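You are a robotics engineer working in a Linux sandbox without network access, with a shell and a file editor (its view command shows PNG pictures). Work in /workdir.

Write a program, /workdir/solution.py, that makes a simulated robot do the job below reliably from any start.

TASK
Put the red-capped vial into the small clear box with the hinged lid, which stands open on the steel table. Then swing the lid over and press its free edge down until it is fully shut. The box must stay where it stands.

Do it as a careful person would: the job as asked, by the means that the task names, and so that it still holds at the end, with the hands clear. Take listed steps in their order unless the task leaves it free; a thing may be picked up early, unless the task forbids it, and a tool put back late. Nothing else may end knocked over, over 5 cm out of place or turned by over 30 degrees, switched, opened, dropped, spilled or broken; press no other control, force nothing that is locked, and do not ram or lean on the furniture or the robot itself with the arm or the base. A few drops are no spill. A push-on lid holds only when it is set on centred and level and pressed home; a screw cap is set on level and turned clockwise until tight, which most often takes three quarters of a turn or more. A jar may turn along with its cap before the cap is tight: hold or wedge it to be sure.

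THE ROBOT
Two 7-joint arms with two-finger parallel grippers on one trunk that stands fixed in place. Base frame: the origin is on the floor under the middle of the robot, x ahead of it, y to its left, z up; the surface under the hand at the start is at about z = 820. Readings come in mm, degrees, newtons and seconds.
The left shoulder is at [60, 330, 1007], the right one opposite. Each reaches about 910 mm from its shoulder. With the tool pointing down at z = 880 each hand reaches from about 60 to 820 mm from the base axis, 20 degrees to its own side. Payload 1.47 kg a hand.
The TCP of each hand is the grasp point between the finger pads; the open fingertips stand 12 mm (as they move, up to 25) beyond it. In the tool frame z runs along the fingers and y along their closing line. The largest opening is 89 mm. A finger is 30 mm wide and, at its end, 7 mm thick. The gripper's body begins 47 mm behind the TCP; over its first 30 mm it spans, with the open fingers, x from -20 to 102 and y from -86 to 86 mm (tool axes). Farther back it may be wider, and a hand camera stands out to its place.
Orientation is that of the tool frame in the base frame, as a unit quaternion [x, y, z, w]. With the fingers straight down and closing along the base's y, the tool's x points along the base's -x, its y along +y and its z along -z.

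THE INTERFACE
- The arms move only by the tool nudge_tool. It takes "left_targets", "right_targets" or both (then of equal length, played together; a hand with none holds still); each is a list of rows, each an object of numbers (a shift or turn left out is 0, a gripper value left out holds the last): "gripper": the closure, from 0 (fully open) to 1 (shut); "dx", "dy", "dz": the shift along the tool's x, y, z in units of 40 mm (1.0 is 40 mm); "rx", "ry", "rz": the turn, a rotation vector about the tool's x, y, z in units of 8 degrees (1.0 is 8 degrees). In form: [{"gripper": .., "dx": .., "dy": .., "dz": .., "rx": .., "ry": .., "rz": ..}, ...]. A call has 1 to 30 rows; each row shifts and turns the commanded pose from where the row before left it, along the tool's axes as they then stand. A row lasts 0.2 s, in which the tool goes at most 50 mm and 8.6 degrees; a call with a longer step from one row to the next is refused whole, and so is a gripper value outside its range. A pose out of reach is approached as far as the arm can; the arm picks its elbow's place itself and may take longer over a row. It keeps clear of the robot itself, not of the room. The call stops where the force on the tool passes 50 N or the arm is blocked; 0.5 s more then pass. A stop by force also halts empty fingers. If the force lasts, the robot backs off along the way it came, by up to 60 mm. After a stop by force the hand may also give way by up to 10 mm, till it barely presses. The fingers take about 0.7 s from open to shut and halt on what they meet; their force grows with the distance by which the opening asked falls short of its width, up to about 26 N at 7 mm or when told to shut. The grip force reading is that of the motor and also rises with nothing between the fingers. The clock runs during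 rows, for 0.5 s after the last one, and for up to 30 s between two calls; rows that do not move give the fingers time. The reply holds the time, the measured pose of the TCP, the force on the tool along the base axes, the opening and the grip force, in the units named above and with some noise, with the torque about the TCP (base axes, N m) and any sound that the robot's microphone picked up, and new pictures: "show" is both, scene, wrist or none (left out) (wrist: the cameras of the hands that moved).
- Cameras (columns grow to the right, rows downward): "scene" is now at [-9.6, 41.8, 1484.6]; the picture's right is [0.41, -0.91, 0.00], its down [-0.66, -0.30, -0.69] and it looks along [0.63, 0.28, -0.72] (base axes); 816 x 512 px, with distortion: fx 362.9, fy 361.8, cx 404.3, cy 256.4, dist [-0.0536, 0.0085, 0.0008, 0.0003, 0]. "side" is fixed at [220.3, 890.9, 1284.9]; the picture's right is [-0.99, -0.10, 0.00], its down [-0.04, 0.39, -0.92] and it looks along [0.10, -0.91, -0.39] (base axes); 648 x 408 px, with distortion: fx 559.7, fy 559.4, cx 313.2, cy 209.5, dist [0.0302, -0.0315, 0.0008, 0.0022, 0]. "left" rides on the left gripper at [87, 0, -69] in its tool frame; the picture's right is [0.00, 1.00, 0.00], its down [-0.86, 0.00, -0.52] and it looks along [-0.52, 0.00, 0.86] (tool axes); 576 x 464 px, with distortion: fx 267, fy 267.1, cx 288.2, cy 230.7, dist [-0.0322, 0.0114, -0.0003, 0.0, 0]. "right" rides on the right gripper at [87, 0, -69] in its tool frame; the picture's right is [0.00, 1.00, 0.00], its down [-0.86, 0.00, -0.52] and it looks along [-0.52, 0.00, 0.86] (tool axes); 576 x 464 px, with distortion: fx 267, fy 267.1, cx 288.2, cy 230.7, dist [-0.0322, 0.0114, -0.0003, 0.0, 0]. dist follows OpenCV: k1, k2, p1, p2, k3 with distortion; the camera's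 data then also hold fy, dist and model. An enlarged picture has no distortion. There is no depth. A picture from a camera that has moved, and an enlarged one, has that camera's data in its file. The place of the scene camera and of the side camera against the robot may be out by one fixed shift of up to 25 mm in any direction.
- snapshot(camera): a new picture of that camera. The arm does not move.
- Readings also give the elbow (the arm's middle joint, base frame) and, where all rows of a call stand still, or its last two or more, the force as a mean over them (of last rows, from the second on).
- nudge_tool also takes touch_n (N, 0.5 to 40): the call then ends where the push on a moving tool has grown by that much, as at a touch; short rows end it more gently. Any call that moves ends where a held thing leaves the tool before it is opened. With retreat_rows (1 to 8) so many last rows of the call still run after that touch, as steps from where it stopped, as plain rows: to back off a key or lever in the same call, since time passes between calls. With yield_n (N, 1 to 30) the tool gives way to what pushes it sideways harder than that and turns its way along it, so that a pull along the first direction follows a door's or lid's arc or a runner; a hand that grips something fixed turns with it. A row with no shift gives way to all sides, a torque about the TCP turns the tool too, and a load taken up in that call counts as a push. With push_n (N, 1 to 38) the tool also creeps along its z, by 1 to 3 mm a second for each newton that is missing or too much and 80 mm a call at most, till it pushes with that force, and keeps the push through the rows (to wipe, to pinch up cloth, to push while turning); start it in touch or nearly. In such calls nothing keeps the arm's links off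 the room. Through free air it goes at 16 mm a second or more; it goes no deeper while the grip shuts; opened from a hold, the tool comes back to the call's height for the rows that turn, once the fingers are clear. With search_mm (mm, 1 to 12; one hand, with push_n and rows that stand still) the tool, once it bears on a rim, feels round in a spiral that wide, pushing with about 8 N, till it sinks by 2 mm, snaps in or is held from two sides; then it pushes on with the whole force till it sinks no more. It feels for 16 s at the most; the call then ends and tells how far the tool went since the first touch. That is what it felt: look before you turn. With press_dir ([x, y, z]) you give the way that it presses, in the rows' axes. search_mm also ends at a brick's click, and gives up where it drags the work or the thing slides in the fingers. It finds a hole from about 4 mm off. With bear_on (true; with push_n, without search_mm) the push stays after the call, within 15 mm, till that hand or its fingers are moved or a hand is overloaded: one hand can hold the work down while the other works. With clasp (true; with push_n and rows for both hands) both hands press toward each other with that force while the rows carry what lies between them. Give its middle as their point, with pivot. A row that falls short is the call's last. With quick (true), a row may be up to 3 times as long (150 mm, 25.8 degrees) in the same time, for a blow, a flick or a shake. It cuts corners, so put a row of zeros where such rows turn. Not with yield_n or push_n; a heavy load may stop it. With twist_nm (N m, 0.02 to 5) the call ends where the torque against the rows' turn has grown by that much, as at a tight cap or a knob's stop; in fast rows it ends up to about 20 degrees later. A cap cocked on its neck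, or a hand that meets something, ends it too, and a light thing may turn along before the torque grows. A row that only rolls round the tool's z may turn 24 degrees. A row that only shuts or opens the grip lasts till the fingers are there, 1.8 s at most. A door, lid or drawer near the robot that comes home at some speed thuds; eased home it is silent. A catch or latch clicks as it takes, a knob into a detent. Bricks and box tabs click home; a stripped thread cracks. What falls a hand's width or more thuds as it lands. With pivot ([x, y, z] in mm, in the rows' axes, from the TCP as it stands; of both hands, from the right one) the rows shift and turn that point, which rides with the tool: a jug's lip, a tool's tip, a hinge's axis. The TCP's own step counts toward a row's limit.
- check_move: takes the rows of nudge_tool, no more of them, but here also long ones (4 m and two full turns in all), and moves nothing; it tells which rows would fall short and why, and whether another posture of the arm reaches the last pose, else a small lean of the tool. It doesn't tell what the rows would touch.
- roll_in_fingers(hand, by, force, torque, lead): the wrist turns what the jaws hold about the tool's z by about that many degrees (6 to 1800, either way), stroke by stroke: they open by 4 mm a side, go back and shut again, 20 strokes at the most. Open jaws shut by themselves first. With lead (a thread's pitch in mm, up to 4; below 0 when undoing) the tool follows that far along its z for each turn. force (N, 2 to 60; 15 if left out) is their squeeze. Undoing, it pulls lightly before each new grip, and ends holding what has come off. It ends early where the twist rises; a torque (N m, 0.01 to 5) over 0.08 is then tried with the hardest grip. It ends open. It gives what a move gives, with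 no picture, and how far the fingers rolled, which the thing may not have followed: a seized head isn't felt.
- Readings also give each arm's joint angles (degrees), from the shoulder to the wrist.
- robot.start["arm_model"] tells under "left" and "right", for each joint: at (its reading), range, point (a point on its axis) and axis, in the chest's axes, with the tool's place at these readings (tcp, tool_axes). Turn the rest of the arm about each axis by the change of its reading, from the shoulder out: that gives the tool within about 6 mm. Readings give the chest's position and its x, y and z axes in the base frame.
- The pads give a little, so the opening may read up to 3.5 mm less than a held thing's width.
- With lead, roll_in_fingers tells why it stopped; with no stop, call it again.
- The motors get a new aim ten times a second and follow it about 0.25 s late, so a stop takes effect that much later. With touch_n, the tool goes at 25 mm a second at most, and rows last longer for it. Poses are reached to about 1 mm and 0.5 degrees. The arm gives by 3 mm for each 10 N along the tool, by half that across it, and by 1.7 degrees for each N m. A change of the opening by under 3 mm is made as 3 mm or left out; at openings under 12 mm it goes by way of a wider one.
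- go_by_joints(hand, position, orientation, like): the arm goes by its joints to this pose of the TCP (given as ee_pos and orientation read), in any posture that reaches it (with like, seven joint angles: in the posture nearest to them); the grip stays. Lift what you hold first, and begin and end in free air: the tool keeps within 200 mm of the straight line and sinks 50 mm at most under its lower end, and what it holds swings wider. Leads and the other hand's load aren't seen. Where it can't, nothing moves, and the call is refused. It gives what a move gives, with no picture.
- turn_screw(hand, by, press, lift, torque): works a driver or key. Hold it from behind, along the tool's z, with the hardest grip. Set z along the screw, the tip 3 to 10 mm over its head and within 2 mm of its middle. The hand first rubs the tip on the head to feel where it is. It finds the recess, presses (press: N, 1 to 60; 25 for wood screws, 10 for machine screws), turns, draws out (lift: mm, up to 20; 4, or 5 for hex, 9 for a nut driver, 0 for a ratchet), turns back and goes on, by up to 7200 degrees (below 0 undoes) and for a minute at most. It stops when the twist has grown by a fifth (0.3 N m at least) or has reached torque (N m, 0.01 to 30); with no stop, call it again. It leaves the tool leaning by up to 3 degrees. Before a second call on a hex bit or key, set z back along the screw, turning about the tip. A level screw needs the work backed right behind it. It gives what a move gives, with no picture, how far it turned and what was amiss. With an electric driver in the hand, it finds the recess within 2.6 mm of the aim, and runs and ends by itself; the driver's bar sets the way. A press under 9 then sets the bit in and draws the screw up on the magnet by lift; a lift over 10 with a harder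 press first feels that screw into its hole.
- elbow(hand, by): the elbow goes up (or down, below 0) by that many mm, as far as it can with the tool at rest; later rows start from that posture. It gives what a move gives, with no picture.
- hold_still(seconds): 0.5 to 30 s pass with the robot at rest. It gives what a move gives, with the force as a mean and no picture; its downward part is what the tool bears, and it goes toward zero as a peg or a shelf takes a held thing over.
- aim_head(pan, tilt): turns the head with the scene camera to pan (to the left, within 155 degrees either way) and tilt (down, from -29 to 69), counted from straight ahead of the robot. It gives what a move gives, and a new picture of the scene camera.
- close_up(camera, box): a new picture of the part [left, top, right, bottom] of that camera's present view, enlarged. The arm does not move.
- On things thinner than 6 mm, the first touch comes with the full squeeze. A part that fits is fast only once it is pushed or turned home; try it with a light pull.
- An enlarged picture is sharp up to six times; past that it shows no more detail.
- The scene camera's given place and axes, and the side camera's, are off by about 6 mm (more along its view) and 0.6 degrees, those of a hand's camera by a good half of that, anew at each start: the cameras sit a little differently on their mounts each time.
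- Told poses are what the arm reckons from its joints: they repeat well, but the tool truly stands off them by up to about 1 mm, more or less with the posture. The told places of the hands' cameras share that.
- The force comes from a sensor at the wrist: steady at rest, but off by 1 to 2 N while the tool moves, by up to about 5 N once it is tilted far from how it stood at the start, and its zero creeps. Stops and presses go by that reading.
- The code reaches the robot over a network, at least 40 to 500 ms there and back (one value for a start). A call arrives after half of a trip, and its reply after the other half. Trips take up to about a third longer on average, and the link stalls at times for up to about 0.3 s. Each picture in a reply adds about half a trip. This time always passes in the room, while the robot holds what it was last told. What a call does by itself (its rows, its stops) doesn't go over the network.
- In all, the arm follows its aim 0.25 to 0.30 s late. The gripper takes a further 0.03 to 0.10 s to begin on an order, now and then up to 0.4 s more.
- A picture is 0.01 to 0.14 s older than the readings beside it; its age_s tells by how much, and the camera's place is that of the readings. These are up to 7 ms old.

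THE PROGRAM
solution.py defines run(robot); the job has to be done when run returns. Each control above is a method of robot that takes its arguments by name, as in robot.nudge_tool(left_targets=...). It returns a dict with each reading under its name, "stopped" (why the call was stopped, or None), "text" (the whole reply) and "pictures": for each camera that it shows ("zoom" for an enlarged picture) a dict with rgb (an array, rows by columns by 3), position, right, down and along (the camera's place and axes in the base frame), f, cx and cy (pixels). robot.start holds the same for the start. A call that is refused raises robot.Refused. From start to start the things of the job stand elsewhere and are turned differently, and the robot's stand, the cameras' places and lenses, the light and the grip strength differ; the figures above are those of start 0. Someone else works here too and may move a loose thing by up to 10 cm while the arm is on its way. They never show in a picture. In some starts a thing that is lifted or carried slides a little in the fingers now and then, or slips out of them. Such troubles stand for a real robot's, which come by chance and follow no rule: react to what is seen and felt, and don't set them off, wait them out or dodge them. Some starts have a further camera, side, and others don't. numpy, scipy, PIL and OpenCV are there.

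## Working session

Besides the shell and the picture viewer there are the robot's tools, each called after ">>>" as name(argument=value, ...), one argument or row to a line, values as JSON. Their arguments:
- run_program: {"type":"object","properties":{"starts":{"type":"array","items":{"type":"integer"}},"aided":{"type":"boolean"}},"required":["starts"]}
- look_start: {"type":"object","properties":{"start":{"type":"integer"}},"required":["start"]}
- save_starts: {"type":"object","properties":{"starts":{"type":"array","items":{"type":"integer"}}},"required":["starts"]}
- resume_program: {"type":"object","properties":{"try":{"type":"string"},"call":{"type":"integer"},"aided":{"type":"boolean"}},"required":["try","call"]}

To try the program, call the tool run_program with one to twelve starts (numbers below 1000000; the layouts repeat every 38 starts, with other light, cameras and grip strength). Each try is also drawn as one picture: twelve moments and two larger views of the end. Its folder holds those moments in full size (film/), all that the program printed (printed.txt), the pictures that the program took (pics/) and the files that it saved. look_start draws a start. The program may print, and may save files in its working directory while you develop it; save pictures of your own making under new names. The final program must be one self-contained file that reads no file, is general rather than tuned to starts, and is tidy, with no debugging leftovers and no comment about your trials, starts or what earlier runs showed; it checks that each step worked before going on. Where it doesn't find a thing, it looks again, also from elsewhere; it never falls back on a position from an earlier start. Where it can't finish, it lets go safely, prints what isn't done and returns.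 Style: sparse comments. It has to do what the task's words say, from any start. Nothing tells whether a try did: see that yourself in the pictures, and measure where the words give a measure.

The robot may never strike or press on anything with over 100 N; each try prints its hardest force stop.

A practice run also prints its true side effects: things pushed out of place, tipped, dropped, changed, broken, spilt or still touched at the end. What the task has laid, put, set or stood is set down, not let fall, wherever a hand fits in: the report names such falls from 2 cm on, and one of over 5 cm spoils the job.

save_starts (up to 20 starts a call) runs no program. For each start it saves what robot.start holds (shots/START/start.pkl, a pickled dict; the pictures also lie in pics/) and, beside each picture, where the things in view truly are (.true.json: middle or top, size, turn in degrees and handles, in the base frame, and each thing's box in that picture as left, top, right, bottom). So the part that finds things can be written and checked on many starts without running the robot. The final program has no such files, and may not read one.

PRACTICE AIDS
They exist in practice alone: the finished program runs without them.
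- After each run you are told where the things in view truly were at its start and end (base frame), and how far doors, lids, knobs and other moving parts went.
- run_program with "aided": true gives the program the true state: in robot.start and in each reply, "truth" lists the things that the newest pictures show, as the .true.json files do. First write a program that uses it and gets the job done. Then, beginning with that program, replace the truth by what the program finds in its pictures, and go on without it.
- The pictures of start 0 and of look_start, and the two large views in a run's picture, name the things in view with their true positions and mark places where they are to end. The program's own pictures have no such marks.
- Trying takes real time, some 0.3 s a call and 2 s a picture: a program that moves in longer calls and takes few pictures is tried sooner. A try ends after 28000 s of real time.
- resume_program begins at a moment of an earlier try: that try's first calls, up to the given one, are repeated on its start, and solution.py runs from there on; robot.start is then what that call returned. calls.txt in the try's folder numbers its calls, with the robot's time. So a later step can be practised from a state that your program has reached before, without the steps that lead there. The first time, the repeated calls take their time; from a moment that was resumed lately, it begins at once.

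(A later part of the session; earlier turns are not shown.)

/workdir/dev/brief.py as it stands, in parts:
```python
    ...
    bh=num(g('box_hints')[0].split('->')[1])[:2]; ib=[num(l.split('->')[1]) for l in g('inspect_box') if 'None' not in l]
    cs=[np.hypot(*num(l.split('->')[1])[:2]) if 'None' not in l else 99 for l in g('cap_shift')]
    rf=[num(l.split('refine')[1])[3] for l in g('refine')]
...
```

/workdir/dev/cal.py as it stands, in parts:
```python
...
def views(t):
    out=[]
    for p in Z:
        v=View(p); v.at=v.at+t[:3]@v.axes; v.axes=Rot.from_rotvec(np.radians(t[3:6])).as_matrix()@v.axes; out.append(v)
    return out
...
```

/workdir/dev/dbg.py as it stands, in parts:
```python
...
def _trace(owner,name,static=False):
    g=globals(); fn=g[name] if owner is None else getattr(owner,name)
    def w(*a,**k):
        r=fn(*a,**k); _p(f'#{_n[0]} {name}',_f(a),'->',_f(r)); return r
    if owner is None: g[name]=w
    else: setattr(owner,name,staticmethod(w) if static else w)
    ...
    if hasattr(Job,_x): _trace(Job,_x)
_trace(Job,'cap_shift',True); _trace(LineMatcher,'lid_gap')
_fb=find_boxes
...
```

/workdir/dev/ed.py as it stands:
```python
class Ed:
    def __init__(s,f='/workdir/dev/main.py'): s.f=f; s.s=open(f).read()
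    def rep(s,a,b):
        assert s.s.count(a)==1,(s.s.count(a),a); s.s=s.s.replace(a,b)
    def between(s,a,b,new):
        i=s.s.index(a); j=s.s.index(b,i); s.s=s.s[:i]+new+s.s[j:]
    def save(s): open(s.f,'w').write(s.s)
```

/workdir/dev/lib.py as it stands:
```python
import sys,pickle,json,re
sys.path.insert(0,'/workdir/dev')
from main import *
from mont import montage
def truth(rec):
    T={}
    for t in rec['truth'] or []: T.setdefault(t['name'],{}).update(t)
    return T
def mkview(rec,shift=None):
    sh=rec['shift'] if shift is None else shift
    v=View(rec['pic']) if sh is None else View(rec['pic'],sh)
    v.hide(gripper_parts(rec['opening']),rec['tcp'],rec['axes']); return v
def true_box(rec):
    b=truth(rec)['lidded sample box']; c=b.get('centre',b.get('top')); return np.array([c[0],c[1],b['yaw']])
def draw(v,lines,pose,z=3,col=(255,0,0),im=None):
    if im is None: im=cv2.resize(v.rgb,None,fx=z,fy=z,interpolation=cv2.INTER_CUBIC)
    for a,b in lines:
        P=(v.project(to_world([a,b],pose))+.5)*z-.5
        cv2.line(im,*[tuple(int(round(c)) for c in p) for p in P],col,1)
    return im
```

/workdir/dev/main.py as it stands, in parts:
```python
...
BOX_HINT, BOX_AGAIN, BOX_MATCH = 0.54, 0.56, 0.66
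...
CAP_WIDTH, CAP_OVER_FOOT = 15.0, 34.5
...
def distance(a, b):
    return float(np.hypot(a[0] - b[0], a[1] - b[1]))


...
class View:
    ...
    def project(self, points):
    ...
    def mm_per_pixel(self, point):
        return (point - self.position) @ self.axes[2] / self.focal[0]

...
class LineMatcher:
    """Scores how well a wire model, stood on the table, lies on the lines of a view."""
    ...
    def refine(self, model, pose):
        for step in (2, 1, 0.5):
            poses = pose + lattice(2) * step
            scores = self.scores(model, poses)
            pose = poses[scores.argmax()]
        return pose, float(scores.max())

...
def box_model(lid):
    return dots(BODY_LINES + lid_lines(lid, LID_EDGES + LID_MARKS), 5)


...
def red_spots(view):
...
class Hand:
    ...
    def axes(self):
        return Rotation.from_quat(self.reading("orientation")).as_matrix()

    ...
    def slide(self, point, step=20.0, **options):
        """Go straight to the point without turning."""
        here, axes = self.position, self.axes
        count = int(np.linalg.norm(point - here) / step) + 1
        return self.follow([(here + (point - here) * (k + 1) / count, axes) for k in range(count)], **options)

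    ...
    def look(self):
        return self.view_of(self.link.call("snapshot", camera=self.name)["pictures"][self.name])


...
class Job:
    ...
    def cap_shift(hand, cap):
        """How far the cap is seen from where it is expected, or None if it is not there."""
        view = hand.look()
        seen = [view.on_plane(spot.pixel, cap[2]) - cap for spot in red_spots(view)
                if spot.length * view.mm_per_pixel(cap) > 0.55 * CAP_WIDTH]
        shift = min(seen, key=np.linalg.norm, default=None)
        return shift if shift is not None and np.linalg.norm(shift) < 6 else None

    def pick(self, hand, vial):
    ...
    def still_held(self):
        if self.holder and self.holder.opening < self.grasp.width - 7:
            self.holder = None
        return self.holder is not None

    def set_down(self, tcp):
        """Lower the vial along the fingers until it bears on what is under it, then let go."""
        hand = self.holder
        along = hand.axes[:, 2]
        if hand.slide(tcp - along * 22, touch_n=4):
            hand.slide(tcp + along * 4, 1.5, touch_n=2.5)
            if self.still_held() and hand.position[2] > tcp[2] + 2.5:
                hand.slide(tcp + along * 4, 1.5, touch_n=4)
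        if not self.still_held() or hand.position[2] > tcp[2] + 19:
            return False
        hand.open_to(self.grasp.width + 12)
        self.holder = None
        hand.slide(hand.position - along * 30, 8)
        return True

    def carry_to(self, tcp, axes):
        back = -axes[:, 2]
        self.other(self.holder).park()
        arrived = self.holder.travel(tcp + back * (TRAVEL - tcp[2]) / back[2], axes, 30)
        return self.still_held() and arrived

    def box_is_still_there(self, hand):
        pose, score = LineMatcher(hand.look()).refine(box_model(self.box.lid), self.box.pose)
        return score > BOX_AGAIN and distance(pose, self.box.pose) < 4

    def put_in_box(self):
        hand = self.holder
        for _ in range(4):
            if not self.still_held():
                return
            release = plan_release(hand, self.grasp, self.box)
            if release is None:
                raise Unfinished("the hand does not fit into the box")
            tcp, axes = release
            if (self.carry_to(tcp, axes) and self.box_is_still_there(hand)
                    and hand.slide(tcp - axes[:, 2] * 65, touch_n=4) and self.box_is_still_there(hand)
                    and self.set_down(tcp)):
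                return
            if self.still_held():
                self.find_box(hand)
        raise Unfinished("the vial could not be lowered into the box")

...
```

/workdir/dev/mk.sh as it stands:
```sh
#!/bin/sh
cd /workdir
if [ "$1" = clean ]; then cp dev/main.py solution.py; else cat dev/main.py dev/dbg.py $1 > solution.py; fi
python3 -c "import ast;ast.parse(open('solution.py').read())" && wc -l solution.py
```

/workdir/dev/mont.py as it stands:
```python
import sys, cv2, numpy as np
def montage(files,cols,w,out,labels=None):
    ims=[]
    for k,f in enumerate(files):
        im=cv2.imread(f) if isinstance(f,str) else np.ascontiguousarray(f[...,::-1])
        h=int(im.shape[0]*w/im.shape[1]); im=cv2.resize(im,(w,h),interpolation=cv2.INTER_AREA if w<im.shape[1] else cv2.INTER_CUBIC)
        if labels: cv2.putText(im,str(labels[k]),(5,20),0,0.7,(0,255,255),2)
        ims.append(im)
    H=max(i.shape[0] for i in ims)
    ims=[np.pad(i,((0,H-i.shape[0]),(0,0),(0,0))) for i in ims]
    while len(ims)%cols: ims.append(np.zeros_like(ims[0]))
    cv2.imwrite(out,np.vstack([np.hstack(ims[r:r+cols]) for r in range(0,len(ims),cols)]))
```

View /workdir/dev/cs72.png

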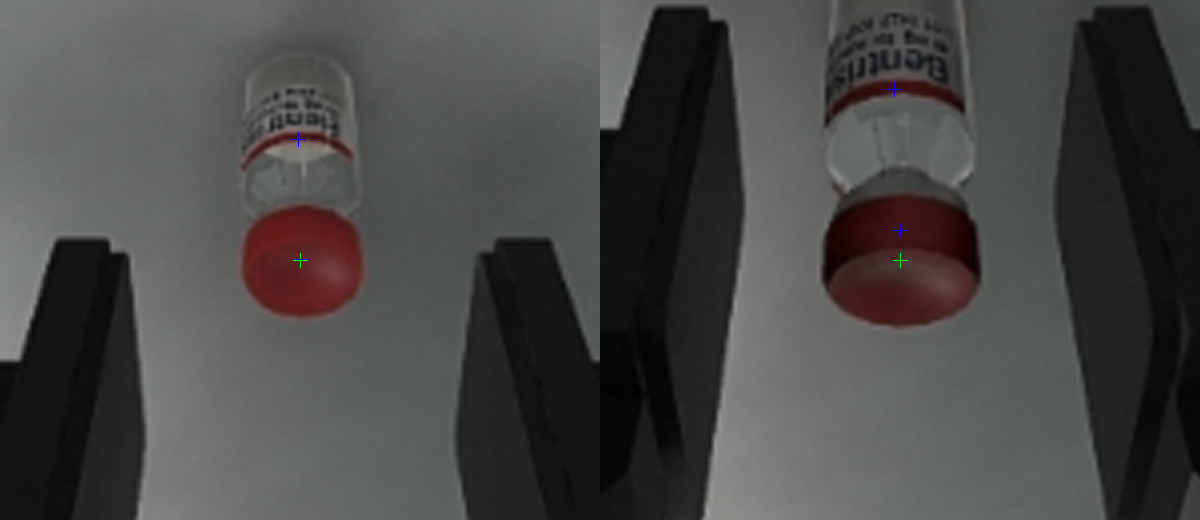

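```bash
cd /workdir/dev; python3 - <<'E'
from ed import Ed
e=Ed()
e.between('    @staticmethod\n    def cap_shift','    def pick(self','''    @staticmethod
    def cap_is_there(hand, cap):
        view = hand.look()
        scale = view.mm_per_pixel(cap)
        return any(spot.length * scale > 0.55 * CAP_WIDTH and distance(spot.pixel, view.project(cap)) * scale < 6
                   for spot in red_spots(view))

''')
e.rep('''            shift = self.cap_shift(hand, vial.cap)
            if shift is None or not hand.slide(grasp.tcp + back * above, touch_n=4):
                return False
        if self.cap_shift(hand, vial.cap) is None:
''','''            if not (self.cap_is_there(hand, vial.cap) and hand.slide(grasp.tcp + back * above, touch_n=4)):
                return False
        if not self.cap_is_there(hand, vial.cap):
''')
e.save()
E
cat > t_margin.py <<'E'
from lib import *
import glob
num=lambda s:[float(x) for x in re.findall(r'-?\d+\.?\d*',s)]
C=[];S=[]
for r in sorted(glob.glob('../runs/009_*')+glob.glob('../runs/010_*')+glob.glob('../runs/01[4-9]_*')):
    try: V=pickle.load(open(r+'/views.pkl','rb')); L=open(r+'/trace.txt').read().split('\n')
    except FileNotFoundError: continue
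    c=[];s=[];box=None
    for l in L:
        m=re.match(r'#(\d+) (cap_shift|cap_is_there) \(\w+,\[([^\]]*)\]',l)
        if m:
            cap=np.array(num(m[3])); v=mkview(V[int(m[1])]); sc=v.mm_per_pixel(cap)
            c.append(min([distance(p.pixel,v.project(cap))*sc for p in red_spots(v) if p.length*sc>8.25]+[99]))
        if ' inspect_box' in l and 'None' not in l: box=num(l.split('->')[1])[:3]
        if '  refine' in l:
            x=num(l.split('refine')[1]); s.append((x[3],distance(x,box)))
    C.append(c[:4]); S.append(s[:3])
C=np.array([c for c in C if len(c)==4]);S=np.array([s for s in S if len(s)==3])
print(len(C),'cap max',C.max(0).round(1),'median',np.median(C,0).round(1))
print('score lowest',np.sort(S[...,0],0)[:4].T.round(2).tolist(),'median',np.median(S[...,0],0)); print('shift highest',np.sort(S[...,1],0)[-4:].T.round(1).tolist())
E
python3 t_margin.py
```

```text
24 cap max [1.8 1.6 1.3 2.9] median [0.4 0.5 0.5 0.8]
score lowest [[0.74, 0.75, 0.76, 0.77], [0.64, 0.65, 0.65, 0.68], [0.81, 0.84, 0.85, 0.85]] median [0.825 0.72  0.875]
shift highest [[2.2, 2.2, 2.2, 3.5], [2.5, 2.5, 3.0, 3.2], [1.6, 2.1, 2.5, 2.9]]
```

```bash
cd /workdir/dev; python3 - <<'E'
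from ed import Ed
e=Ed()
e.rep('''    def box_is_still_there(self, hand):
        pose, score = LineMatcher(hand.look()).refine(box_model(self.box.lid), self.box.pose)
        return score > BOX_AGAIN and distance(pose, self.box.pose) < 4
''','''    def box_is_still_there(self, hand, inspections=0):
        """A glance past the fingers; the more often the box was just inspected, the less it must show."""
        pose, score = LineMatcher(hand.look()).refine(box_model(self.box.lid), self.box.pose)
        return score > BOX_AGAIN - 0.06 * inspections and distance(pose, self.box.pose) < 4 + inspections
''')
e.rep('''        hand = self.holder
        for _ in range(4):
            if not self.still_held():''','''        hand = self.holder
        for attempt in range(4):
            if not self.still_held():''')
e.rep('''            if (self.carry_to(tcp, axes) and self.box_is_still_there(hand)
                    and hand.slide(tcp - axes[:, 2] * 65, touch_n=4) and self.box_is_still_there(hand)
                    and self.set_down(tcp)):''','''            if (self.carry_to(tcp, axes) and self.box_is_still_there(hand, attempt)
                    and hand.slide(tcp - axes[:, 2] * 65, touch_n=4) and self.box_is_still_there(hand, attempt)
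                    and self.set_down(tcp)):''')
e.save()
d=Ed('/workdir/dev/dbg.py'); d.rep("_trace(Job,'cap_shift',True)","_trace(Job,'cap_is_there',True)"); d.save()
b=Ed('/workdir/dev/brief.py'); b.rep("for l in g('cap_shift')]","for l in g('cap_shift')] or [0]"); b.save()
E
cd ..; dev/mk.sh
```

```text
1047 solution.py
```

>>> run_program(
  starts=[81,82,83,84,85,86,87,88,89,90],
)

```text
start 81: the program ran to its end; ended at 78 s after 48 calls; force stops 0; side effects: none; picture: runs/015_start81/film.png
truly, at the start (base frame, mm): red-capped vial middle [483.0, -167.0, 839.0], turned 125.0 degrees; lidded sample box top [511.0, 250.0, 823.0], turned -102.0 degrees; sample box lid middle [557.0, 241.0, 900.0], turned to 110.1 degrees (shut 0.0, open 115.0); front dust flap middle [595.0, 461.0, 873.0], turned to 112.0 degrees (shut 0.0, open 150.0); kitchen scale tare button middle [524.0, 695.0, 879.0], slid to -0.0 (shut 0.0, open 2.0); carton lid middle [659.0, 432.0, 877.0], turned to 125.0 degrees (shut 0.0, open 165.0); oil-stained carton middle [659.0, 462.0, 840.0], turned -90.0 degrees; lidded sample box middle [511.0, 250.0, 843.0], turned -102.0 degrees; rear dust flap middle [725.0, 461.0, 873.0], turned to 118.0 degrees (shut 0.0, open 150.0); front dust flap middle [585.0, 120.0, 873.0], turned to 112.0 degrees (shut 0.0, open 150.0); kitchen scale middle [610.0, 750.0, 869.0], turned -90.0 degrees
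truly, at the end (base frame, mm): red-capped vial middle [514.0, 248.0, 843.0], turned 174.0 degrees; lidded sample box top [511.0, 250.0, 823.0], turned -102.0 degrees; sample box lid middle [509.0, 250.0, 868.0], turned to -0.0 degrees (shut 0.0, open 115.0); lidded sample box middle [511.0, 250.0, 843.0], turned -102.0 degrees; front dust flap middle [585.0, 120.0, 873.0], turned to 112.0 degrees (shut 0.0, open 150.0); flip-off cap middle [629.0, 205.0, 856.0], turned -90.0 degrees; green-capped vial middle [629.0, 205.0, 837.0], turned -90.0 degrees; packed vial middle [605.0, 130.0, 841.0], turned 153.0 degrees; packed vial middle [607.0, 113.0, 841.0], turned -75.0 degrees; packed vial middle [626.0, 132.0, 841.0], turned 81.0 degrees; packed vial middle [628.0, 115.0, 841.0], turned -37.0 degrees; carton lid middle [651.0, 95.0, 877.0], turned to 125.0 degrees (shut 0.0, open 165.0); packed vial middle [648.0, 133.0, 841.0], turned 39.0 degrees; front dust flap middle [595.0, 461.0, 873.0], turned to 112.0 degrees (shut 0.0, open 150.0); filled carton middle [649.0, 125.0, 840.0], turned -86.0 degrees; packed vial middle [649.0, 116.0, 841.0], turned 126.0 degrees
truly, parts that move: sample box lid turns from 0 (shut) to 115 (open) degrees: 110.1 at the start, -0 to 110.1 on the way, -0 at the end; front dust flap turns from 0 (shut) to 150 (open) degrees: 112 at the start, 112 to 112 on the way, 112 at the end; kitchen scale tare button slides from 0 (shut) to 2 (open) mm: -0 at the start, -0 to -0 on the way, -0 at the end; carton lid turns from 0 (shut) to 165 (open) degrees: 125 at the start, 125 to 125 on the way, 125 at the end; rear dust flap turns from 0 (shut) to 150 (open) degrees: 118 at the start, 118 to 118 on the way, 118 at the end; front dust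 flap turns from 0 (shut) to 150 (open) degrees: 112 at the start, 112 to 112 on the way, 112 at the end; front dust flap turns from 0 (shut) to 150 (open) degrees: 112 at the start, 112 to 112 on the way, 112 at the end; start button slides from 0 (shut) to 4 (open) mm: -0 at the start, -0 to -0 on the way, -0 at the end
Done: the vial is in the box and the lid is shut.

start 82: the program ran to its end; ended at 89 s after 49 calls; force stops 0; side effects: none; picture: runs/015_start82/film.png
truly, at the start (base frame, mm): red-capped vial middle [387.0, 74.0, 839.0], turned 6.0 degrees; lidded sample box top [439.0, 292.0, 823.0], turned 41.0 degrees; sample box lid middle [409.0, 327.0, 900.0], turned to 110.1 degrees (shut 0.0, open 115.0); front dust flap middle [607.0, 170.0, 873.0], turned to 112.0 degrees (shut 0.0, open 150.0); lidded sample box middle [439.0, 292.0, 843.0], turned 41.0 degrees; packed vial middle [629.0, 163.0, 841.0], turned -75.0 degrees; carton lid middle [673.0, 145.0, 877.0], turned to 125.0 degrees (shut 0.0, open 165.0); rear dust flap middle [691.0, 70.0, 873.0], turned to 118.0 degrees (shut 0.0, open 150.0); packed vial middle [650.0, 165.0, 841.0], turned -37.0 degrees; packed vial middle [648.0, 182.0, 841.0], turned 81.0 degrees; front dust flap middle [682.0, -59.0, 873.0], turned to 112.0 degrees (shut 0.0, open 150.0); carton lid middle [716.0, 3.0, 877.0], turned to 125.0 degrees (shut 0.0, open 165.0); packed vial middle [671.0, 166.0, 841.0], turned 126.0 degrees; packed vial middle [670.0, 183.0, 841.0], turned 39.0 degrees; empty carton middle [686.0, 5.0, 840.0], turned -4.0 degrees; filled carton middle [671.0, 175.0, 840.0], turned -86.0 degrees
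truly, at the end (base frame, mm): red-capped vial middle [441.0, 293.0, 843.0], turned 79.0 degrees; lidded sample box top [440.0, 292.0, 823.0], turned 41.0 degrees; sample box lid middle [442.0, 290.0, 868.0], turned to -0.0 degrees (shut 0.0, open 115.0); lidded sample box middle [440.0, 292.0, 843.0], turned 41.0 degrees; front dust flap middle [607.0, 170.0, 873.0], turned to 112.0 degrees (shut 0.0, open 150.0); flip-off cap middle [651.0, 255.0, 856.0], turned -90.0 degrees; green-capped vial middle [651.0, 255.0, 837.0], turned -90.0 degrees; packed vial middle [648.0, 182.0, 841.0], turned 81.0 degrees; packed vial middle [650.0, 165.0, 841.0], turned -37.0 degrees; carton lid middle [673.0, 145.0, 877.0], turned to 125.0 degrees (shut 0.0, open 165.0); packed vial middle [670.0, 183.0, 841.0], turned 39.0 degrees; packed vial middle [671.0, 166.0, 841.0], turned 126.0 degrees; filled carton middle [671.0, 175.0, 840.0], turned -86.0 degrees; packed vial middle [693.0, 185.0, 841.0], turned -176.0 degrees; packed vial middle [693.0, 168.0, 841.0], turned 77.0 degrees; front dust flap middle [617.0, 511.0, 873.0], turned to 112.0 degrees (shut 0.0, open 150.0)
truly, parts that move: sample box lid turns from 0 (shut) to 115 (open) degrees: 110.1 at the start, -0 to 110.1 on the way, -0 at the end; front dust flap turns from 0 (shut) to 150 (open) degrees: 112 at the start, 112 to 112 on the way, 112 at the end; carton lid turns from 0 (shut) to 165 (open) degrees: 125 at the start, 125 to 125 on the way, 125 at the end; rear dust flap turns from 0 (shut) to 150 (open) degrees: 118 at the start, 118 to 118 on the way, 118 at the end; front dust flap turns from 0 (shut) to 150 (open) degrees: 112 at the start, 112 to 112 on the way, 112 at the end; carton lid turns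 from 0 (shut) to 165 (open) degrees: 125 at the start, 125 to 125 on the way, 125 at the end; front dust flap turns from 0 (shut) to 150 (open) degrees: 112 at the start, 112 to 112 on the way, 112 at the end; carton drawer slides from 0 (shut) to 300 (open) mm: 0 at the start, 0 to 0 on the way, 0 at the end
Done: the vial is in the box and the lid is shut.

start 83: the program ran to its end; ended at 104 s after 52 calls; force stops 0; side effects: none; picture: runs/015_start83/film.png
truly, at the start (base frame, mm): red-capped vial middle [465.0, 104.0, 839.0], turned -3.0 degrees; lidded sample box top [488.0, -21.0, 823.0], turned 32.0 degrees; sample box lid middle [463.0, 18.0, 900.0], turned to 110.1 degrees (shut 0.0, open 115.0); lidded sample box middle [488.0, -21.0, 843.0], turned 32.0 degrees; front dust flap middle [629.0, -109.0, 873.0], turned to 112.0 degrees (shut 0.0, open 150.0); front dust flap middle [554.0, 120.0, 873.0], turned to 112.0 degrees (shut 0.0, open 150.0); carton lid middle [663.0, -47.0, 877.0], turned to 125.0 degrees (shut 0.0, open 165.0); transparent box middle [633.0, -230.0, 847.0], turned -88.0 degrees; packed vial middle [574.0, 130.0, 841.0], turned 153.0 degrees; rear dust flap middle [638.0, 20.0, 873.0], turned to 118.0 degrees (shut 0.0, open 150.0); carton lid middle [620.0, 95.0, 877.0], turned to 125.0 degrees (shut 0.0, open 165.0); empty carton middle [633.0, -45.0, 840.0], turned -4.0 degrees; packed vial middle [576.0, 113.0, 841.0], turned -75.0 degrees; flip-off cap middle [598.0, 205.0, 856.0], turned -90.0 degrees; packed vial middle [595.0, 132.0, 841.0], turned 81.0 degrees; packed vial middle [597.0, 115.0, 841.0], turned -37.0 degrees
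truly, at the end (base frame, mm): red-capped vial middle [489.0, -20.0, 843.0], turned -100.0 degrees; lidded sample box top [489.0, -21.0, 823.0], turned 32.0 degrees; sample box lid middle [490.0, -23.0, 868.0], turned to -0.0 degrees (shut 0.0, open 115.0); lidded sample box middle [489.0, -21.0, 843.0], turned 32.0 degrees; front dust flap middle [629.0, -109.0, 873.0], turned to 112.0 degrees (shut 0.0, open 150.0); rear dust flap middle [638.0, 20.0, 873.0], turned to 118.0 degrees (shut 0.0, open 150.0); carton lid middle [663.0, -47.0, 877.0], turned to 125.0 degrees (shut 0.0, open 165.0); front dust flap middle [554.0, 120.0, 873.0], turned to 112.0 degrees (shut 0.0, open 150.0); carton lid middle [620.0, 95.0, 877.0], turned to 125.0 degrees (shut 0.0, open 165.0); empty carton middle [633.0, -45.0, 840.0], turned -4.0 degrees; packed vial middle [576.0, 113.0, 841.0], turned -75.0 degrees; packed vial middle [597.0, 115.0, 841.0], turned -37.0 degrees; packed vial middle [574.0, 130.0, 841.0], turned 153.0 degrees; packed vial middle [618.0, 116.0, 841.0], turned 126.0 degrees; packed vial middle [595.0, 132.0, 841.0], turned 81.0 degrees; filled carton middle [618.0, 125.0, 840.0], turned -86.0 degrees
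truly, parts that move: sample box lid turns from 0 (shut) to 115 (open) degrees: 110.1 at the start, -0 to 110.1 on the way, -0 at the end; front dust flap turns from 0 (shut) to 150 (open) degrees: 112 at the start, 112 to 112 on the way, 112 at the end; front dust flap turns from 0 (shut) to 150 (open) degrees: 112 at the start, 112 to 112 on the way, 112 at the end; carton lid turns from 0 (shut) to 165 (open) degrees: 125 at the start, 125 to 125 on the way, 125 at the end; rear dust flap turns from 0 (shut) to 150 (open) degrees: 118 at the start, 118 to 118 on the way, 118 at the end; carton lid turns from 0 (shut) to 165 (open) degrees: 125 at the start, 125 to 125 on the way, 125 at the end; front dust flap turns from 0 (shut) to 150 (open) degrees: 112 at the start, 112 to 112 on the way, 112 at the end; carton lid turns from 0 (shut) to 165 (open) degrees: 125 at the start, 125 to 125 on the way, 125 at the end
Done: the vial is in the box and the lid is shut.

start 84: the program ran to its end; ended at 74 s after 41 calls; force stops 0; side effects: none; picture: runs/015_start84/film.png
truly, at the start (base frame, mm): red-capped vial middle [413.0, -132.0, 839.0], turned 171.0 degrees; lidded sample box top [633.0, 229.0, 823.0], turned -48.0 degrees; sample box lid middle [668.0, 260.0, 900.0], turned to 110.1 degrees (shut 0.0, open 115.0); front dust flap middle [695.0, 70.0, 873.0], turned to 112.0 degrees (shut 0.0, open 150.0); packed vial middle [717.0, 63.0, 841.0], turned -75.0 degrees; packed vial middle [715.0, 80.0, 841.0], turned 153.0 degrees; carton lid middle [761.0, 45.0, 877.0], turned to 125.0 degrees (shut 0.0, open 165.0); packed vial middle [738.0, 65.0, 841.0], turned -37.0 degrees; rear dust flap middle [779.0, -30.0, 873.0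], turned to 118.0 degrees (shut 0.0, open 150.0); packed vial middle [736.0, 82.0, 841.0], turned 81.0 degrees; lidded sample box middle [633.0, 229.0, 843.0], turned -48.0 degrees; packed vial middle [759.0, 66.0, 841.0], turned 126.0 degrees; front dust flap middle [770.0, -159.0, 873.0], turned to 112.0 degrees (shut 0.0, open 150.0); packed vial middle [758.0, 83.0, 841.0], turned 39.0 degrees; flip-off cap middle [739.0, 155.0, 856.0], turned -90.0 degrees; filled carton middle [759.0, 75.0, 840.0], turned -86.0 degrees
truly, at the end (base frame, mm): red-capped vial middle [413.0, -132.0, 839.0], turned 171.0 degrees; lidded sample box top [633.0, 229.0, 823.0], turned -48.0 degrees; sample box lid middle [668.0, 260.0, 900.0], turned to 110.1 degrees (shut 0.0, open 115.0); tool drawer middle [487.0, -268.0, 700.0], slid to 0.0 (shut 0.0, open 300.0); front dust flap middle [695.0, 70.0, 873.0], turned to 112.0 degrees (shut 0.0, open 150.0); front dust flap middle [770.0, -159.0, 873.0], turned to 112.0 degrees (shut 0.0, open 150.0); packed vial middle [717.0, 63.0, 841.0], turned -75.0 degrees; packed vial middle [715.0, 80.0, 841.0], turned 153.0 degrees; rear dust flap middle [779.0, -30.0, 873.0], turned to 118.0 degrees (shut 0.0, open 150.0); empty carton middle [774.0, -95.0, 840.0], turned -4.0 degrees; carton lid middle [761.0, 45.0, 877.0], turned to 125.0 degrees (shut 0.0, open 165.0); packed vial middle [738.0, 65.0, 841.0], turned -37.0 degrees; packed vial middle [736.0, 82.0, 841.0], turned 81.0 degrees; carton lid middle [804.0, -97.0, 877.0], turned to 125.0 degrees (shut 0.0, open 165.0); carton drawer middle [487.0, 164.0, 700.0], slid to 0.0 (shut 0.0, open 300.0); packed vial middle [759.0, 66.0, 841.0], turned 126.0 degrees
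truly, parts that move: sample box lid turns from 0 (shut) to 115 (open) degrees: 110.1 at the start, 110.1 to 110.1 on the way, 110.1 at the end; front dust flap turns from 0 (shut) to 150 (open) degrees: 112 at the start, 112 to 112 on the way, 112 at the end; carton lid turns from 0 (shut) to 165 (open) degrees: 125 at the start, 125 to 125 on the way, 125 at the end; rear dust flap turns from 0 (shut) to 150 (open) degrees: 118 at the start, 118 to 118 on the way, 118 at the end; front dust flap turns from 0 (shut) to 150 (open) degrees: 112 at the start, 112 to 112 on the way, 112 at the end; front dust flap turns from 0 (shut) to 150 (open) degrees: 112 at the start, 112 to 112 on the way, 112 at the end; kitchen scale tare button slides from 0 (shut) to 2 (open) mm: -0 at the start, -0 to -0 on the way, -0 at the end; front dust flap turns from 0 (shut) to 150 (open) degrees: 112 at the start, 112 to 112 on the way, 112 at the end
Not done (the vial was not found): the vial is not in the box and the lid is not shut.

start 85: the program ran to its end; ended at 86 s after 50 calls; force stops 0; side effects: none; picture: runs/015_start85/film.png
truly, at the start (base frame, mm): red-capped vial middle [483.0, -14.0, 839.0], turned 16.0 degrees; lidded sample box top [481.0, 273.0, 823.0], turned -23.0 degrees; sample box lid middle [499.0, 316.0, 900.0], turned to 110.1 degrees (shut 0.0, open 115.0); front dust flap middle [568.0, 461.0, 873.0], turned to 112.0 degrees (shut 0.0, open 150.0); front dust flap middle [558.0, 120.0, 873.0], turned to 112.0 degrees (shut 0.0, open 150.0); kitchen scale tare button middle [524.0, 695.0, 879.0], slid to -0.0 (shut 0.0, open 2.0); packed vial middle [580.0, 113.0, 841.0], turned -75.0 degrees; carton lid middle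 [624.0, 95.0, 877.0], turned to 125.0 degrees (shut 0.0, open 165.0); packed vial middle [578.0, 130.0, 841.0], turned 153.0 degrees; carton lid middle [632.0, 432.0, 877.0], turned to 125.0 degrees (shut 0.0, open 165.0); packed vial middle [601.0, 115.0, 841.0], turned -37.0 degrees; packed vial middle [599.0, 132.0, 841.0], turned 81.0 degrees; rear dust flap middle [642.0, 20.0, 873.0], turned to 118.0 degrees (shut 0.0, open 150.0); packed vial middle [622.0, 116.0, 841.0], turned 126.0 degrees; lidded sample box middle [481.0, 273.0, 843.0], turned -23.0 degrees; oil-stained carton middle [632.0, 462.0, 840.0], turned -90.0 degrees
truly, at the end (base frame, mm): red-capped vial middle [483.0, 272.0, 843.0], turned 45.0 degrees; lidded sample box top [482.0, 273.0, 823.0], turned -23.0 degrees; sample box lid middle [481.0, 271.0, 868.0], turned to -0.0 degrees (shut 0.0, open 115.0); lidded sample box middle [482.0, 273.0, 843.0], turned -23.0 degrees; front dust flap middle [558.0, 120.0, 873.0], turned to 112.0 degrees (shut 0.0, open 150.0); flip-off cap middle [602.0, 205.0, 856.0], turned -90.0 degrees; green-capped vial middle [602.0, 205.0, 837.0], turned -90.0 degrees; packed vial middle [578.0, 130.0, 841.0], turned 153.0 degrees; packed vial middle [599.0, 132.0, 841.0], turned 81.0 degrees; packed vial middle [580.0, 113.0, 841.0], turned -75.0 degrees; carton lid middle [624.0, 95.0, 877.0], turned to 125.0 degrees (shut 0.0, open 165.0); packed vial middle [601.0, 115.0, 841.0], turned -37.0 degrees; packed vial middle [621.0, 133.0, 841.0], turned 39.0 degrees; filled carton middle [622.0, 125.0, 840.0], turned -86.0 degrees; packed vial middle [622.0, 116.0, 841.0], turned 126.0 degrees; front dust flap middle [568.0, 461.0, 873.0], turned to 112.0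 degrees (shut 0.0, open 150.0)
truly, parts that move: sample box lid turns from 0 (shut) to 115 (open) degrees: 110.1 at the start, -0 to 110.1 on the way, -0 at the end; front dust flap turns from 0 (shut) to 150 (open) degrees: 112 at the start, 112 to 112 on the way, 112 at the end; front dust flap turns from 0 (shut) to 150 (open) degrees: 112 at the start, 112 to 112 on the way, 112 at the end; kitchen scale tare button slides from 0 (shut) to 2 (open) mm: -0 at the start, -0 to -0 on the way, -0 at the end; carton lid turns from 0 (shut) to 165 (open) degrees: 125 at the start, 125 to 125 on the way, 125 at the end; carton lid turns from 0 (shut) to 165 (open) degrees: 125 at the start, 125 to 125 on the way, 125 at the end; rear dust flap turns from 0 (shut) to 150 (open) degrees: 118 at the start, 118 to 118 on the way, 118 at the end; front dust flap turns from 0 (shut) to 150 (open) degrees: 112 at the start, 112 to 112 on the way, 112 at the end
Done: the vial is in the box and the lid is shut.

start 86: the program ran to its end; ended at 84 s after 48 calls; force stops 0; side effects: none; picture: runs/015_start86/film.png
truly, at the start (base frame, mm): red-capped vial middle [415.0, -124.0, 839.0], turned -57.0 degrees; lidded sample box top [430.0, 212.0, 823.0], turned -43.0 degrees; sample box lid middle [462.0, 246.0, 900.0], turned to 110.1 degrees (shut 0.0, open 115.0); lidded sample box middle [430.0, 212.0, 843.0], turned -43.0 degrees; front dust flap middle [593.0, 170.0, 873.0], turned to 112.0 degrees (shut 0.0, open 150.0); front dust flap middle [668.0, -59.0, 873.0], turned to 112.0 degrees (shut 0.0, open 150.0); rear dust flap middle [677.0, 70.0, 873.0], turned to 118.0 degrees (shut 0.0, open 150.0); carton lid middle [659.0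, 145.0, 877.0], turned to 125.0 degrees (shut 0.0, open 165.0); packed vial middle [615.0, 163.0, 841.0], turned -75.0 degrees; carton lid middle [702.0, 3.0, 877.0], turned to 125.0 degrees (shut 0.0, open 165.0); front dust flap middle [603.0, 511.0, 873.0], turned to 112.0 degrees (shut 0.0, open 150.0); packed vial middle [613.0, 180.0, 841.0], turned 153.0 degrees; flip-off cap middle [637.0, 255.0, 856.0], turned -90.0 degrees; empty carton middle [672.0, 5.0, 840.0], turned -4.0 degrees; packed vial middle [636.0, 165.0, 841.0], turned -37.0 degrees; packed vial middle [634.0, 182.0, 841.0], turned 81.0 degrees
truly, at the end (base frame, mm): red-capped vial middle [432.0, 212.0, 843.0], turned -19.0 degrees; lidded sample box top [431.0, 212.0, 823.0], turned -43.0 degrees; sample box lid middle [429.0, 210.0, 868.0], turned to -0.0 degrees (shut 0.0, open 115.0); lidded sample box middle [431.0, 212.0, 843.0], turned -43.0 degrees; front dust flap middle [593.0, 170.0, 873.0], turned to 112.0 degrees (shut 0.0, open 150.0); packed vial middle [613.0, 180.0, 841.0], turned 153.0 degrees; flip-off cap middle [637.0, 255.0, 856.0], turned -90.0 degrees; packed vial middle [634.0, 182.0, 841.0], turned 81.0 degrees; carton lid middle [659.0, 145.0, 877.0], turned to 125.0 degrees (shut 0.0, open 165.0); packed vial middle [636.0, 165.0, 841.0], turned -37.0 degrees; green-capped vial middle [637.0, 255.0, 837.0], turned -90.0 degrees; packed vial middle [656.0, 183.0, 841.0], turned 39.0 degrees; packed vial middle [657.0, 166.0, 841.0], turned 126.0 degrees; filled carton middle [657.0, 175.0, 840.0], turned -86.0 degrees; packed vial middle [679.0, 185.0, 841.0], turned -176.0 degrees; packed vial middle [679.0, 168.0, 841.0], turned 77.0 degrees
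truly, parts that move: sample box lid turns from 0 (shut) to 115 (open) degrees: 110.1 at the start, -0 to 110.1 on the way, -0 at the end; front dust flap turns from 0 (shut) to 150 (open) degrees: 112 at the start, 112 to 112 on the way, 112 at the end; front dust flap turns from 0 (shut) to 150 (open) degrees: 112 at the start, 112 to 112 on the way, 112 at the end; rear dust flap turns from 0 (shut) to 150 (open) degrees: 118 at the start, 118 to 118 on the way, 118 at the end; carton lid turns from 0 (shut) to 165 (open) degrees: 125 at the start, 125 to 125 on the way, 125 at the end; carton lid turns from 0 (shut) to 165 (open) degrees: 125 at the start, 125 to 125 on the way, 125 at the end; front dust flap turns from 0 (shut) to 150 (open) degrees: 112 at the start, 112 to 112 on the way, 112 at the end; start button slides from 0 (shut) to 4 (open) mm: -0 at the start, -0 to -0 on the way, -0 at the end
Done: the vial is in the box and the lid is shut.

start 87: the program ran to its end; ended at 94 s after 49 calls; force stops 0; side effects: none; picture: runs/015_start87/film.png
truly, at the start (base frame, mm): red-capped vial middle [573.0, 52.0, 839.0], turned 14.0 degrees; lidded sample box top [436.0, 287.0, 823.0], turned -63.0 degrees; sample box lid middle [478.0, 308.0, 900.0], turned to 110.1 degrees (shut 0.0, open 115.0); front dust flap middle [590.0, 511.0, 873.0], turned to 112.0 degrees (shut 0.0, open 150.0); lidded sample box middle [436.0, 287.0, 843.0], turned -63.0 degrees; carton lid middle [654.0, 482.0, 877.0], turned to 125.0 degrees (shut 0.0, open 165.0); kitchen scale tare button middle [524.0, 745.0, 879.0], slid to -0.0 (shut 0.0, open 2.0); front dust flap middle [580.0, 170.0, 873.0], turned to 112.0 degrees (shut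 0.0, open 150.0); oil-stained carton middle [654.0, 512.0, 840.0], turned -90.0 degrees; rear dust flap middle [720.0, 511.0, 873.0], turned to 118.0 degrees (shut 0.0, open 150.0); flip-off cap middle [624.0, 255.0, 856.0], turned -90.0 degrees
truly, at the end (base frame, mm): red-capped vial middle [437.0, 287.0, 843.0], turned 40.0 degrees; lidded sample box top [436.0, 287.0, 823.0], turned -63.0 degrees; sample box lid middle [434.0, 286.0, 868.0], turned to -0.0 degrees (shut 0.0, open 115.0); lidded sample box middle [436.0, 287.0, 843.0], turned -63.0 degrees; front dust flap middle [580.0, 170.0, 873.0], turned to 112.0 degrees (shut 0.0, open 150.0); flip-off cap middle [624.0, 255.0, 856.0], turned -90.0 degrees; packed vial middle [600.0, 180.0, 841.0], turned 153.0 degrees; green-capped vial middle [624.0, 255.0, 837.0], turned -90.0 degrees; packed vial middle [621.0, 182.0, 841.0], turned 81.0 degrees; packed vial middle [623.0, 165.0, 841.0], turned -37.0 degrees; carton lid middle [646.0, 145.0, 877.0], turned to 125.0 degrees (shut 0.0, open 165.0); packed vial middle [643.0, 183.0, 841.0], turned 39.0 degrees; packed vial middle [644.0, 166.0, 841.0], turned 126.0 degrees; filled carton middle [644.0, 175.0, 840.0], turned -86.0 degrees; packed vial middle [666.0, 185.0, 841.0], turned -176.0 degrees; front dust flap middle [590.0, 511.0, 873.0], turned to 112.0 degrees (shut 0.0, open 150.0)
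truly, parts that move: sample box lid turns from 0 (shut) to 115 (open) degrees: 110.1 at the start, -0 to 110.1 on the way, -0 at the end; front dust flap turns from 0 (shut) to 150 (open) degrees: 112 at the start, 112 to 112 on the way, 112 at the end; carton lid turns from 0 (shut) to 165 (open) degrees: 125 at the start, 125 to 125 on the way, 125 at the end; kitchen scale tare button slides from 0 (shut) to 2 (open) mm: -0 at the start, -0 to -0 on the way, -0 at the end; front dust flap turns from 0 (shut) to 150 (open) degrees: 112 at the start, 112 to 112 on the way, 112 at the end; rear dust flap turns from 0 (shut) to 150 (open) degrees: 118 at the start, 118 to 118 on the way, 118 at the end; front dust flap turns from 0 (shut) to 150 (open) degrees: 112 at the start, 112 to 112 on the way, 112 at the end; carton lid turns from 0 (shut) to 165 (open) degrees: 125 at the start, 125 to 125 on the way, 125 at the end
Done: the vial is in the box and the lid is shut.

start 88: the program ran to its end; ended at 77 s after 48 calls; force stops 0; side effects: none; picture: runs/015_start88/film.png
truly, at the start (base frame, mm): red-capped vial middle [465.0, -223.0, 839.0], turned -74.0 degrees; lidded sample box top [556.0, -13.0, 823.0], turned -168.0 degrees; sample box lid middle [566.0, -59.0, 900.0], turned to 110.1 degrees (shut 0.0, open 115.0); front dust flap middle [616.0, 120.0, 873.0], turned to 112.0 degrees (shut 0.0, open 150.0); lidded sample box middle [556.0, -13.0, 843.0], turned -168.0 degrees; front dust flap middle [691.0, -109.0, 873.0], turned to 112.0 degrees (shut 0.0, open 150.0); packed vial middle [636.0, 130.0, 841.0], turned 153.0 degrees; packed vial middle [638.0, 113.0, 841.0], turned -75.0 degrees; transparent box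 middle [695.0, -230.0, 847.0], turned -88.0 degrees; carton lid middle [682.0, 95.0, 877.0], turned to 125.0 degrees (shut 0.0, open 165.0); packed vial middle [657.0, 132.0, 841.0], turned 81.0 degrees; packed vial middle [659.0, 115.0, 841.0], turned -37.0 degrees; flip-off cap middle [660.0, 205.0, 856.0], turned -90.0 degrees; green-capped vial middle [660.0, 205.0, 837.0], turned -90.0 degrees; packed vial middle [679.0, 133.0, 841.0], turned 39.0 degrees; packed vial middle [680.0, 116.0, 841.0], turned 126.0 degrees
truly, at the end (base frame, mm): red-capped vial middle [557.0, -13.0, 843.0], turned -55.0 degrees; lidded sample box top [556.0, -13.0, 823.0], turned -168.0 degrees; sample box lid middle [556.0, -11.0, 868.0], turned to -0.0 degrees (shut 0.0, open 115.0); lidded sample box middle [556.0, -13.0, 843.0], turned -168.0 degrees; front dust flap middle [616.0, 120.0, 873.0], turned to 112.0 degrees (shut 0.0, open 150.0); rear dust flap middle [700.0, 20.0, 873.0], turned to 118.0 degrees (shut 0.0, open 150.0); carton lid middle [682.0, 95.0, 877.0], turned to 125.0 degrees (shut 0.0, open 165.0); packed vial middle [638.0, 113.0, 841.0], turned -75.0 degrees; carton lid middle [725.0, -47.0, 877.0], turned to 125.0 degrees (shut 0.0, open 165.0); packed vial middle [636.0, 130.0, 841.0], turned 153.0 degrees; front dust flap middle [691.0, -109.0, 873.0], turned to 112.0 degrees (shut 0.0, open 150.0); packed vial middle [659.0, 115.0, 841.0], turned -37.0 degrees; packed vial middle [657.0, 132.0, 841.0], turned 81.0 degrees; empty carton middle [695.0, -45.0, 840.0], turned -4.0 degrees; packed vial middle [680.0, 116.0, 841.0], turned 126.0 degrees; packed vial middle [679.0, 133.0, 841.0], turned 39.0 degrees
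truly, parts that move: sample box lid turns from 0 (shut) to 115 (open) degrees: 110.1 at the start, -0 to 110.1 on the way, -0 at the end; front dust flap turns from 0 (shut) to 150 (open) degrees: 112 at the start, 112 to 112 on the way, 112 at the end; front dust flap turns from 0 (shut) to 150 (open) degrees: 112 at the start, 112 to 112 on the way, 112 at the end; carton lid turns from 0 (shut) to 165 (open) degrees: 125 at the start, 125 to 125 on the way, 125 at the end; front dust flap turns from 0 (shut) to 150 (open) degrees: 112 at the start, 112 to 112 on the way, 112 at the end; tool drawer slides from 0 (shut) to 300 (open) mm: 0 at the start, 0 to 0 on the way, 0 at the end; carton lid turns from 0 (shut) to 165 (open) degrees: 125 at the start, 125 to 125 on the way, 125 at the end; rear dust flap turns from 0 (shut) to 150 (open) degrees: 118 at the start, 118 to 118 on the way, 118 at the end
Done: the vial is in the box and the lid is shut.

start 89: the program ran to its end; ended at 103 s after 59 calls; force stops 0; side effects: none; picture: runs/015_start89/film.png
truly, at the start (base frame, mm): red-capped vial middle [521.0, -353.0, 839.0], turned 43.0 degrees; lidded sample box top [614.0, -104.0, 823.0], turned -84.0 degrees; sample box lid middle [660.0, -99.0, 900.0], turned to 110.1 degrees (shut 0.0, open 115.0); lidded sample box middle [614.0, -104.0, 843.0], turned -84.0 degrees; tool drawer middle [487.0, -268.0, 700.0], slid to 0.0 (shut 0.0, open 300.0); front dust flap middle [690.0, 70.0, 873.0], turned to 112.0 degrees (shut 0.0, open 150.0); packed vial middle [712.0, 63.0, 841.0], turned -75.0 degrees
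truly, at the end (base frame, mm): red-capped vial middle [617.0, -105.0, 843.0], turned 69.0 degrees; lidded sample box top [615.0, -104.0, 823.0], turned -84.0 degrees; sample box lid middle [612.0, -104.0, 868.0], turned to -0.0 degrees (shut 0.0, open 115.0); lidded sample box middle [615.0, -104.0, 843.0], turned -84.0 degrees; front dust flap middle [765.0, -159.0, 873.0], turned to 112.0 degrees (shut 0.0, open 150.0); rear dust flap middle [774.0, -30.0, 873.0], turned to 118.0 degrees (shut 0.0, open 150.0); front dust flap middle [690.0, 70.0, 873.0], turned to 112.0 degrees (shut 0.0, open 150.0); carton lid middle [799.0, -97.0, 877.0], turned to 125.0 degrees (shut 0.0, open 165.0); empty carton middle [769.0, -95.0, 840.0], turned -4.0 degrees; carton lid middle [756.0, 45.0, 877.0], turned to 125.0 degrees (shut 0.0, open 165.0); packed vial middle [710.0, 80.0, 841.0], turned 153.0 degrees; packed vial middle [733.0, 65.0, 841.0], turned -37.0 degrees; packed vial middle [731.0, 82.0, 841.0], turned 81.0 degrees; packed vial middle [754.0, 66.0, 841.0], turned 126.0 degrees; filled carton middle [754.0, 75.0, 840.0], turned -86.0 degrees; packed vial middle [753.0, 83.0, 841.0], turned 39.0 degrees
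truly, parts that move: sample box lid turns from 0 (shut) to 115 (open) degrees: 110.1 at the start, -0 to 110.1 on the way, -0 at the end; tool drawer slides from 0 (shut) to 300 (open) mm: 0 at the start, 0 to 0 on the way, 0 at the end; front dust flap turns from 0 (shut) to 150 (open) degrees: 112 at the start, 112 to 112 on the way, 112 at the end; front dust flap turns from 0 (shut) to 150 (open) degrees: 112 at the start, 112 to 112 on the way, 112 at the end; carton lid turns from 0 (shut) to 165 (open) degrees: 125 at the start, 125 to 125 on the way, 125 at the end; rear dust flap turns from 0 (shut) to 150 (open) degrees: 118 at the start, 118 to 118 on the way, 118 at the end; front dust flap turns from 0 (shut) to 150 (open) degrees: 112 at the start, 112 to 112 on the way, 112 at the end; carton lid turns from 0 (shut) to 165 (open) degrees: 125 at the start, 125 to 125 on the way, 125 at the end
Done: the vial is in the box and the lid is shut.

start 90: the program ran to its end; ended at 83 s after 49 calls; force stops 0; side effects: none; picture: runs/015_start90/film.png
truly, at the start (base frame, mm): red-capped vial middle [372.0, 20.0, 839.0], turned -29.0 degrees; lidded sample box top [456.0, 350.0, 823.0], turned -8.0 degrees; sample box lid middle [462.0, 396.0, 900.0], turned to 110.1 degrees (shut 0.0, open 115.0); lidded sample box middle [456.0, 350.0, 843.0], turned -8.0 degrees
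truly, at the end (base frame, mm): red-capped vial middle [458.0, 350.0, 843.0], turned 54.0 degrees; lidded sample box top [456.0, 350.0, 823.0], turned -8.0 degrees; sample box lid middle [456.0, 348.0, 868.0], turned to -0.0 degrees (shut 0.0, open 115.0); lidded sample box middle [456.0, 350.0, 843.0], turned -8.0 degrees; front dust flap middle [690.0, 170.0, 873.0], turned to 112.0 degrees (shut 0.0, open 150.0); flip-off cap middle [734.0, 255.0, 856.0], turned -90.0 degrees; carton drawer middle [487.0, 264.0, 700.0], slid to 0.0 (shut 0.0, open 300.0); green-capped vial middle [734.0, 255.0, 837.0], turned -90.0 degrees; packed vial middle [731.0, 182.0, 841.0], turned 81.0 degrees; packed vial middle [733.0, 165.0, 841.0], turned -37.0 degrees; carton lid middle [764.0, 482.0, 877.0], turned to 125.0 degrees (shut 0.0, open 165.0); packed vial middle [753.0, 183.0, 841.0], turned 39.0 degrees; carton lid middle [756.0, 145.0, 877.0], turned to 125.0 degrees (shut 0.0, open 165.0); filled carton middle [754.0, 175.0, 840.0], turned -86.0 degrees; packed vial middle [754.0, 166.0, 841.0], turned 126.0 degrees; packed vial middle [776.0, 185.0, 841.0], turned -176.0 degrees
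truly, parts that move: sample box lid turns from 0 (shut) to 115 (open) degrees: 110.1 at the start, -0 to 110.1 on the way, -0 at the end; start button slides from 0 (shut) to 4 (open) mm: -0 at the start, -0 to -0 on the way, -0 at the end; front dust flap turns from 0 (shut) to 150 (open) degrees: 112 at the start, 112 to 112 on the way, 112 at the end; carton drawer slides from 0 (shut) to 300 (open) mm: 0 at the start, 0 to 0 on the way, 0 at the end; front dust flap turns from 0 (shut) to 150 (open) degrees: 112 at the start, 112 to 112 on the way, 112 at the end; carton lid turns from 0 (shut) to 165 (open) degrees: 125 at the start, 125 to 125 on the way, 125 at the end; kitchen scale tare button slides from 0 (shut) to 2 (open) mm: -0 at the start, -0 to -0 on the way, -0 at the end; tool drawer slides from 0 (shut) to 300 (open) mm: 0 at the start, 0 to 0 on the way, 0 at the end
Done: the vial is in the box and the lid is shut.
```

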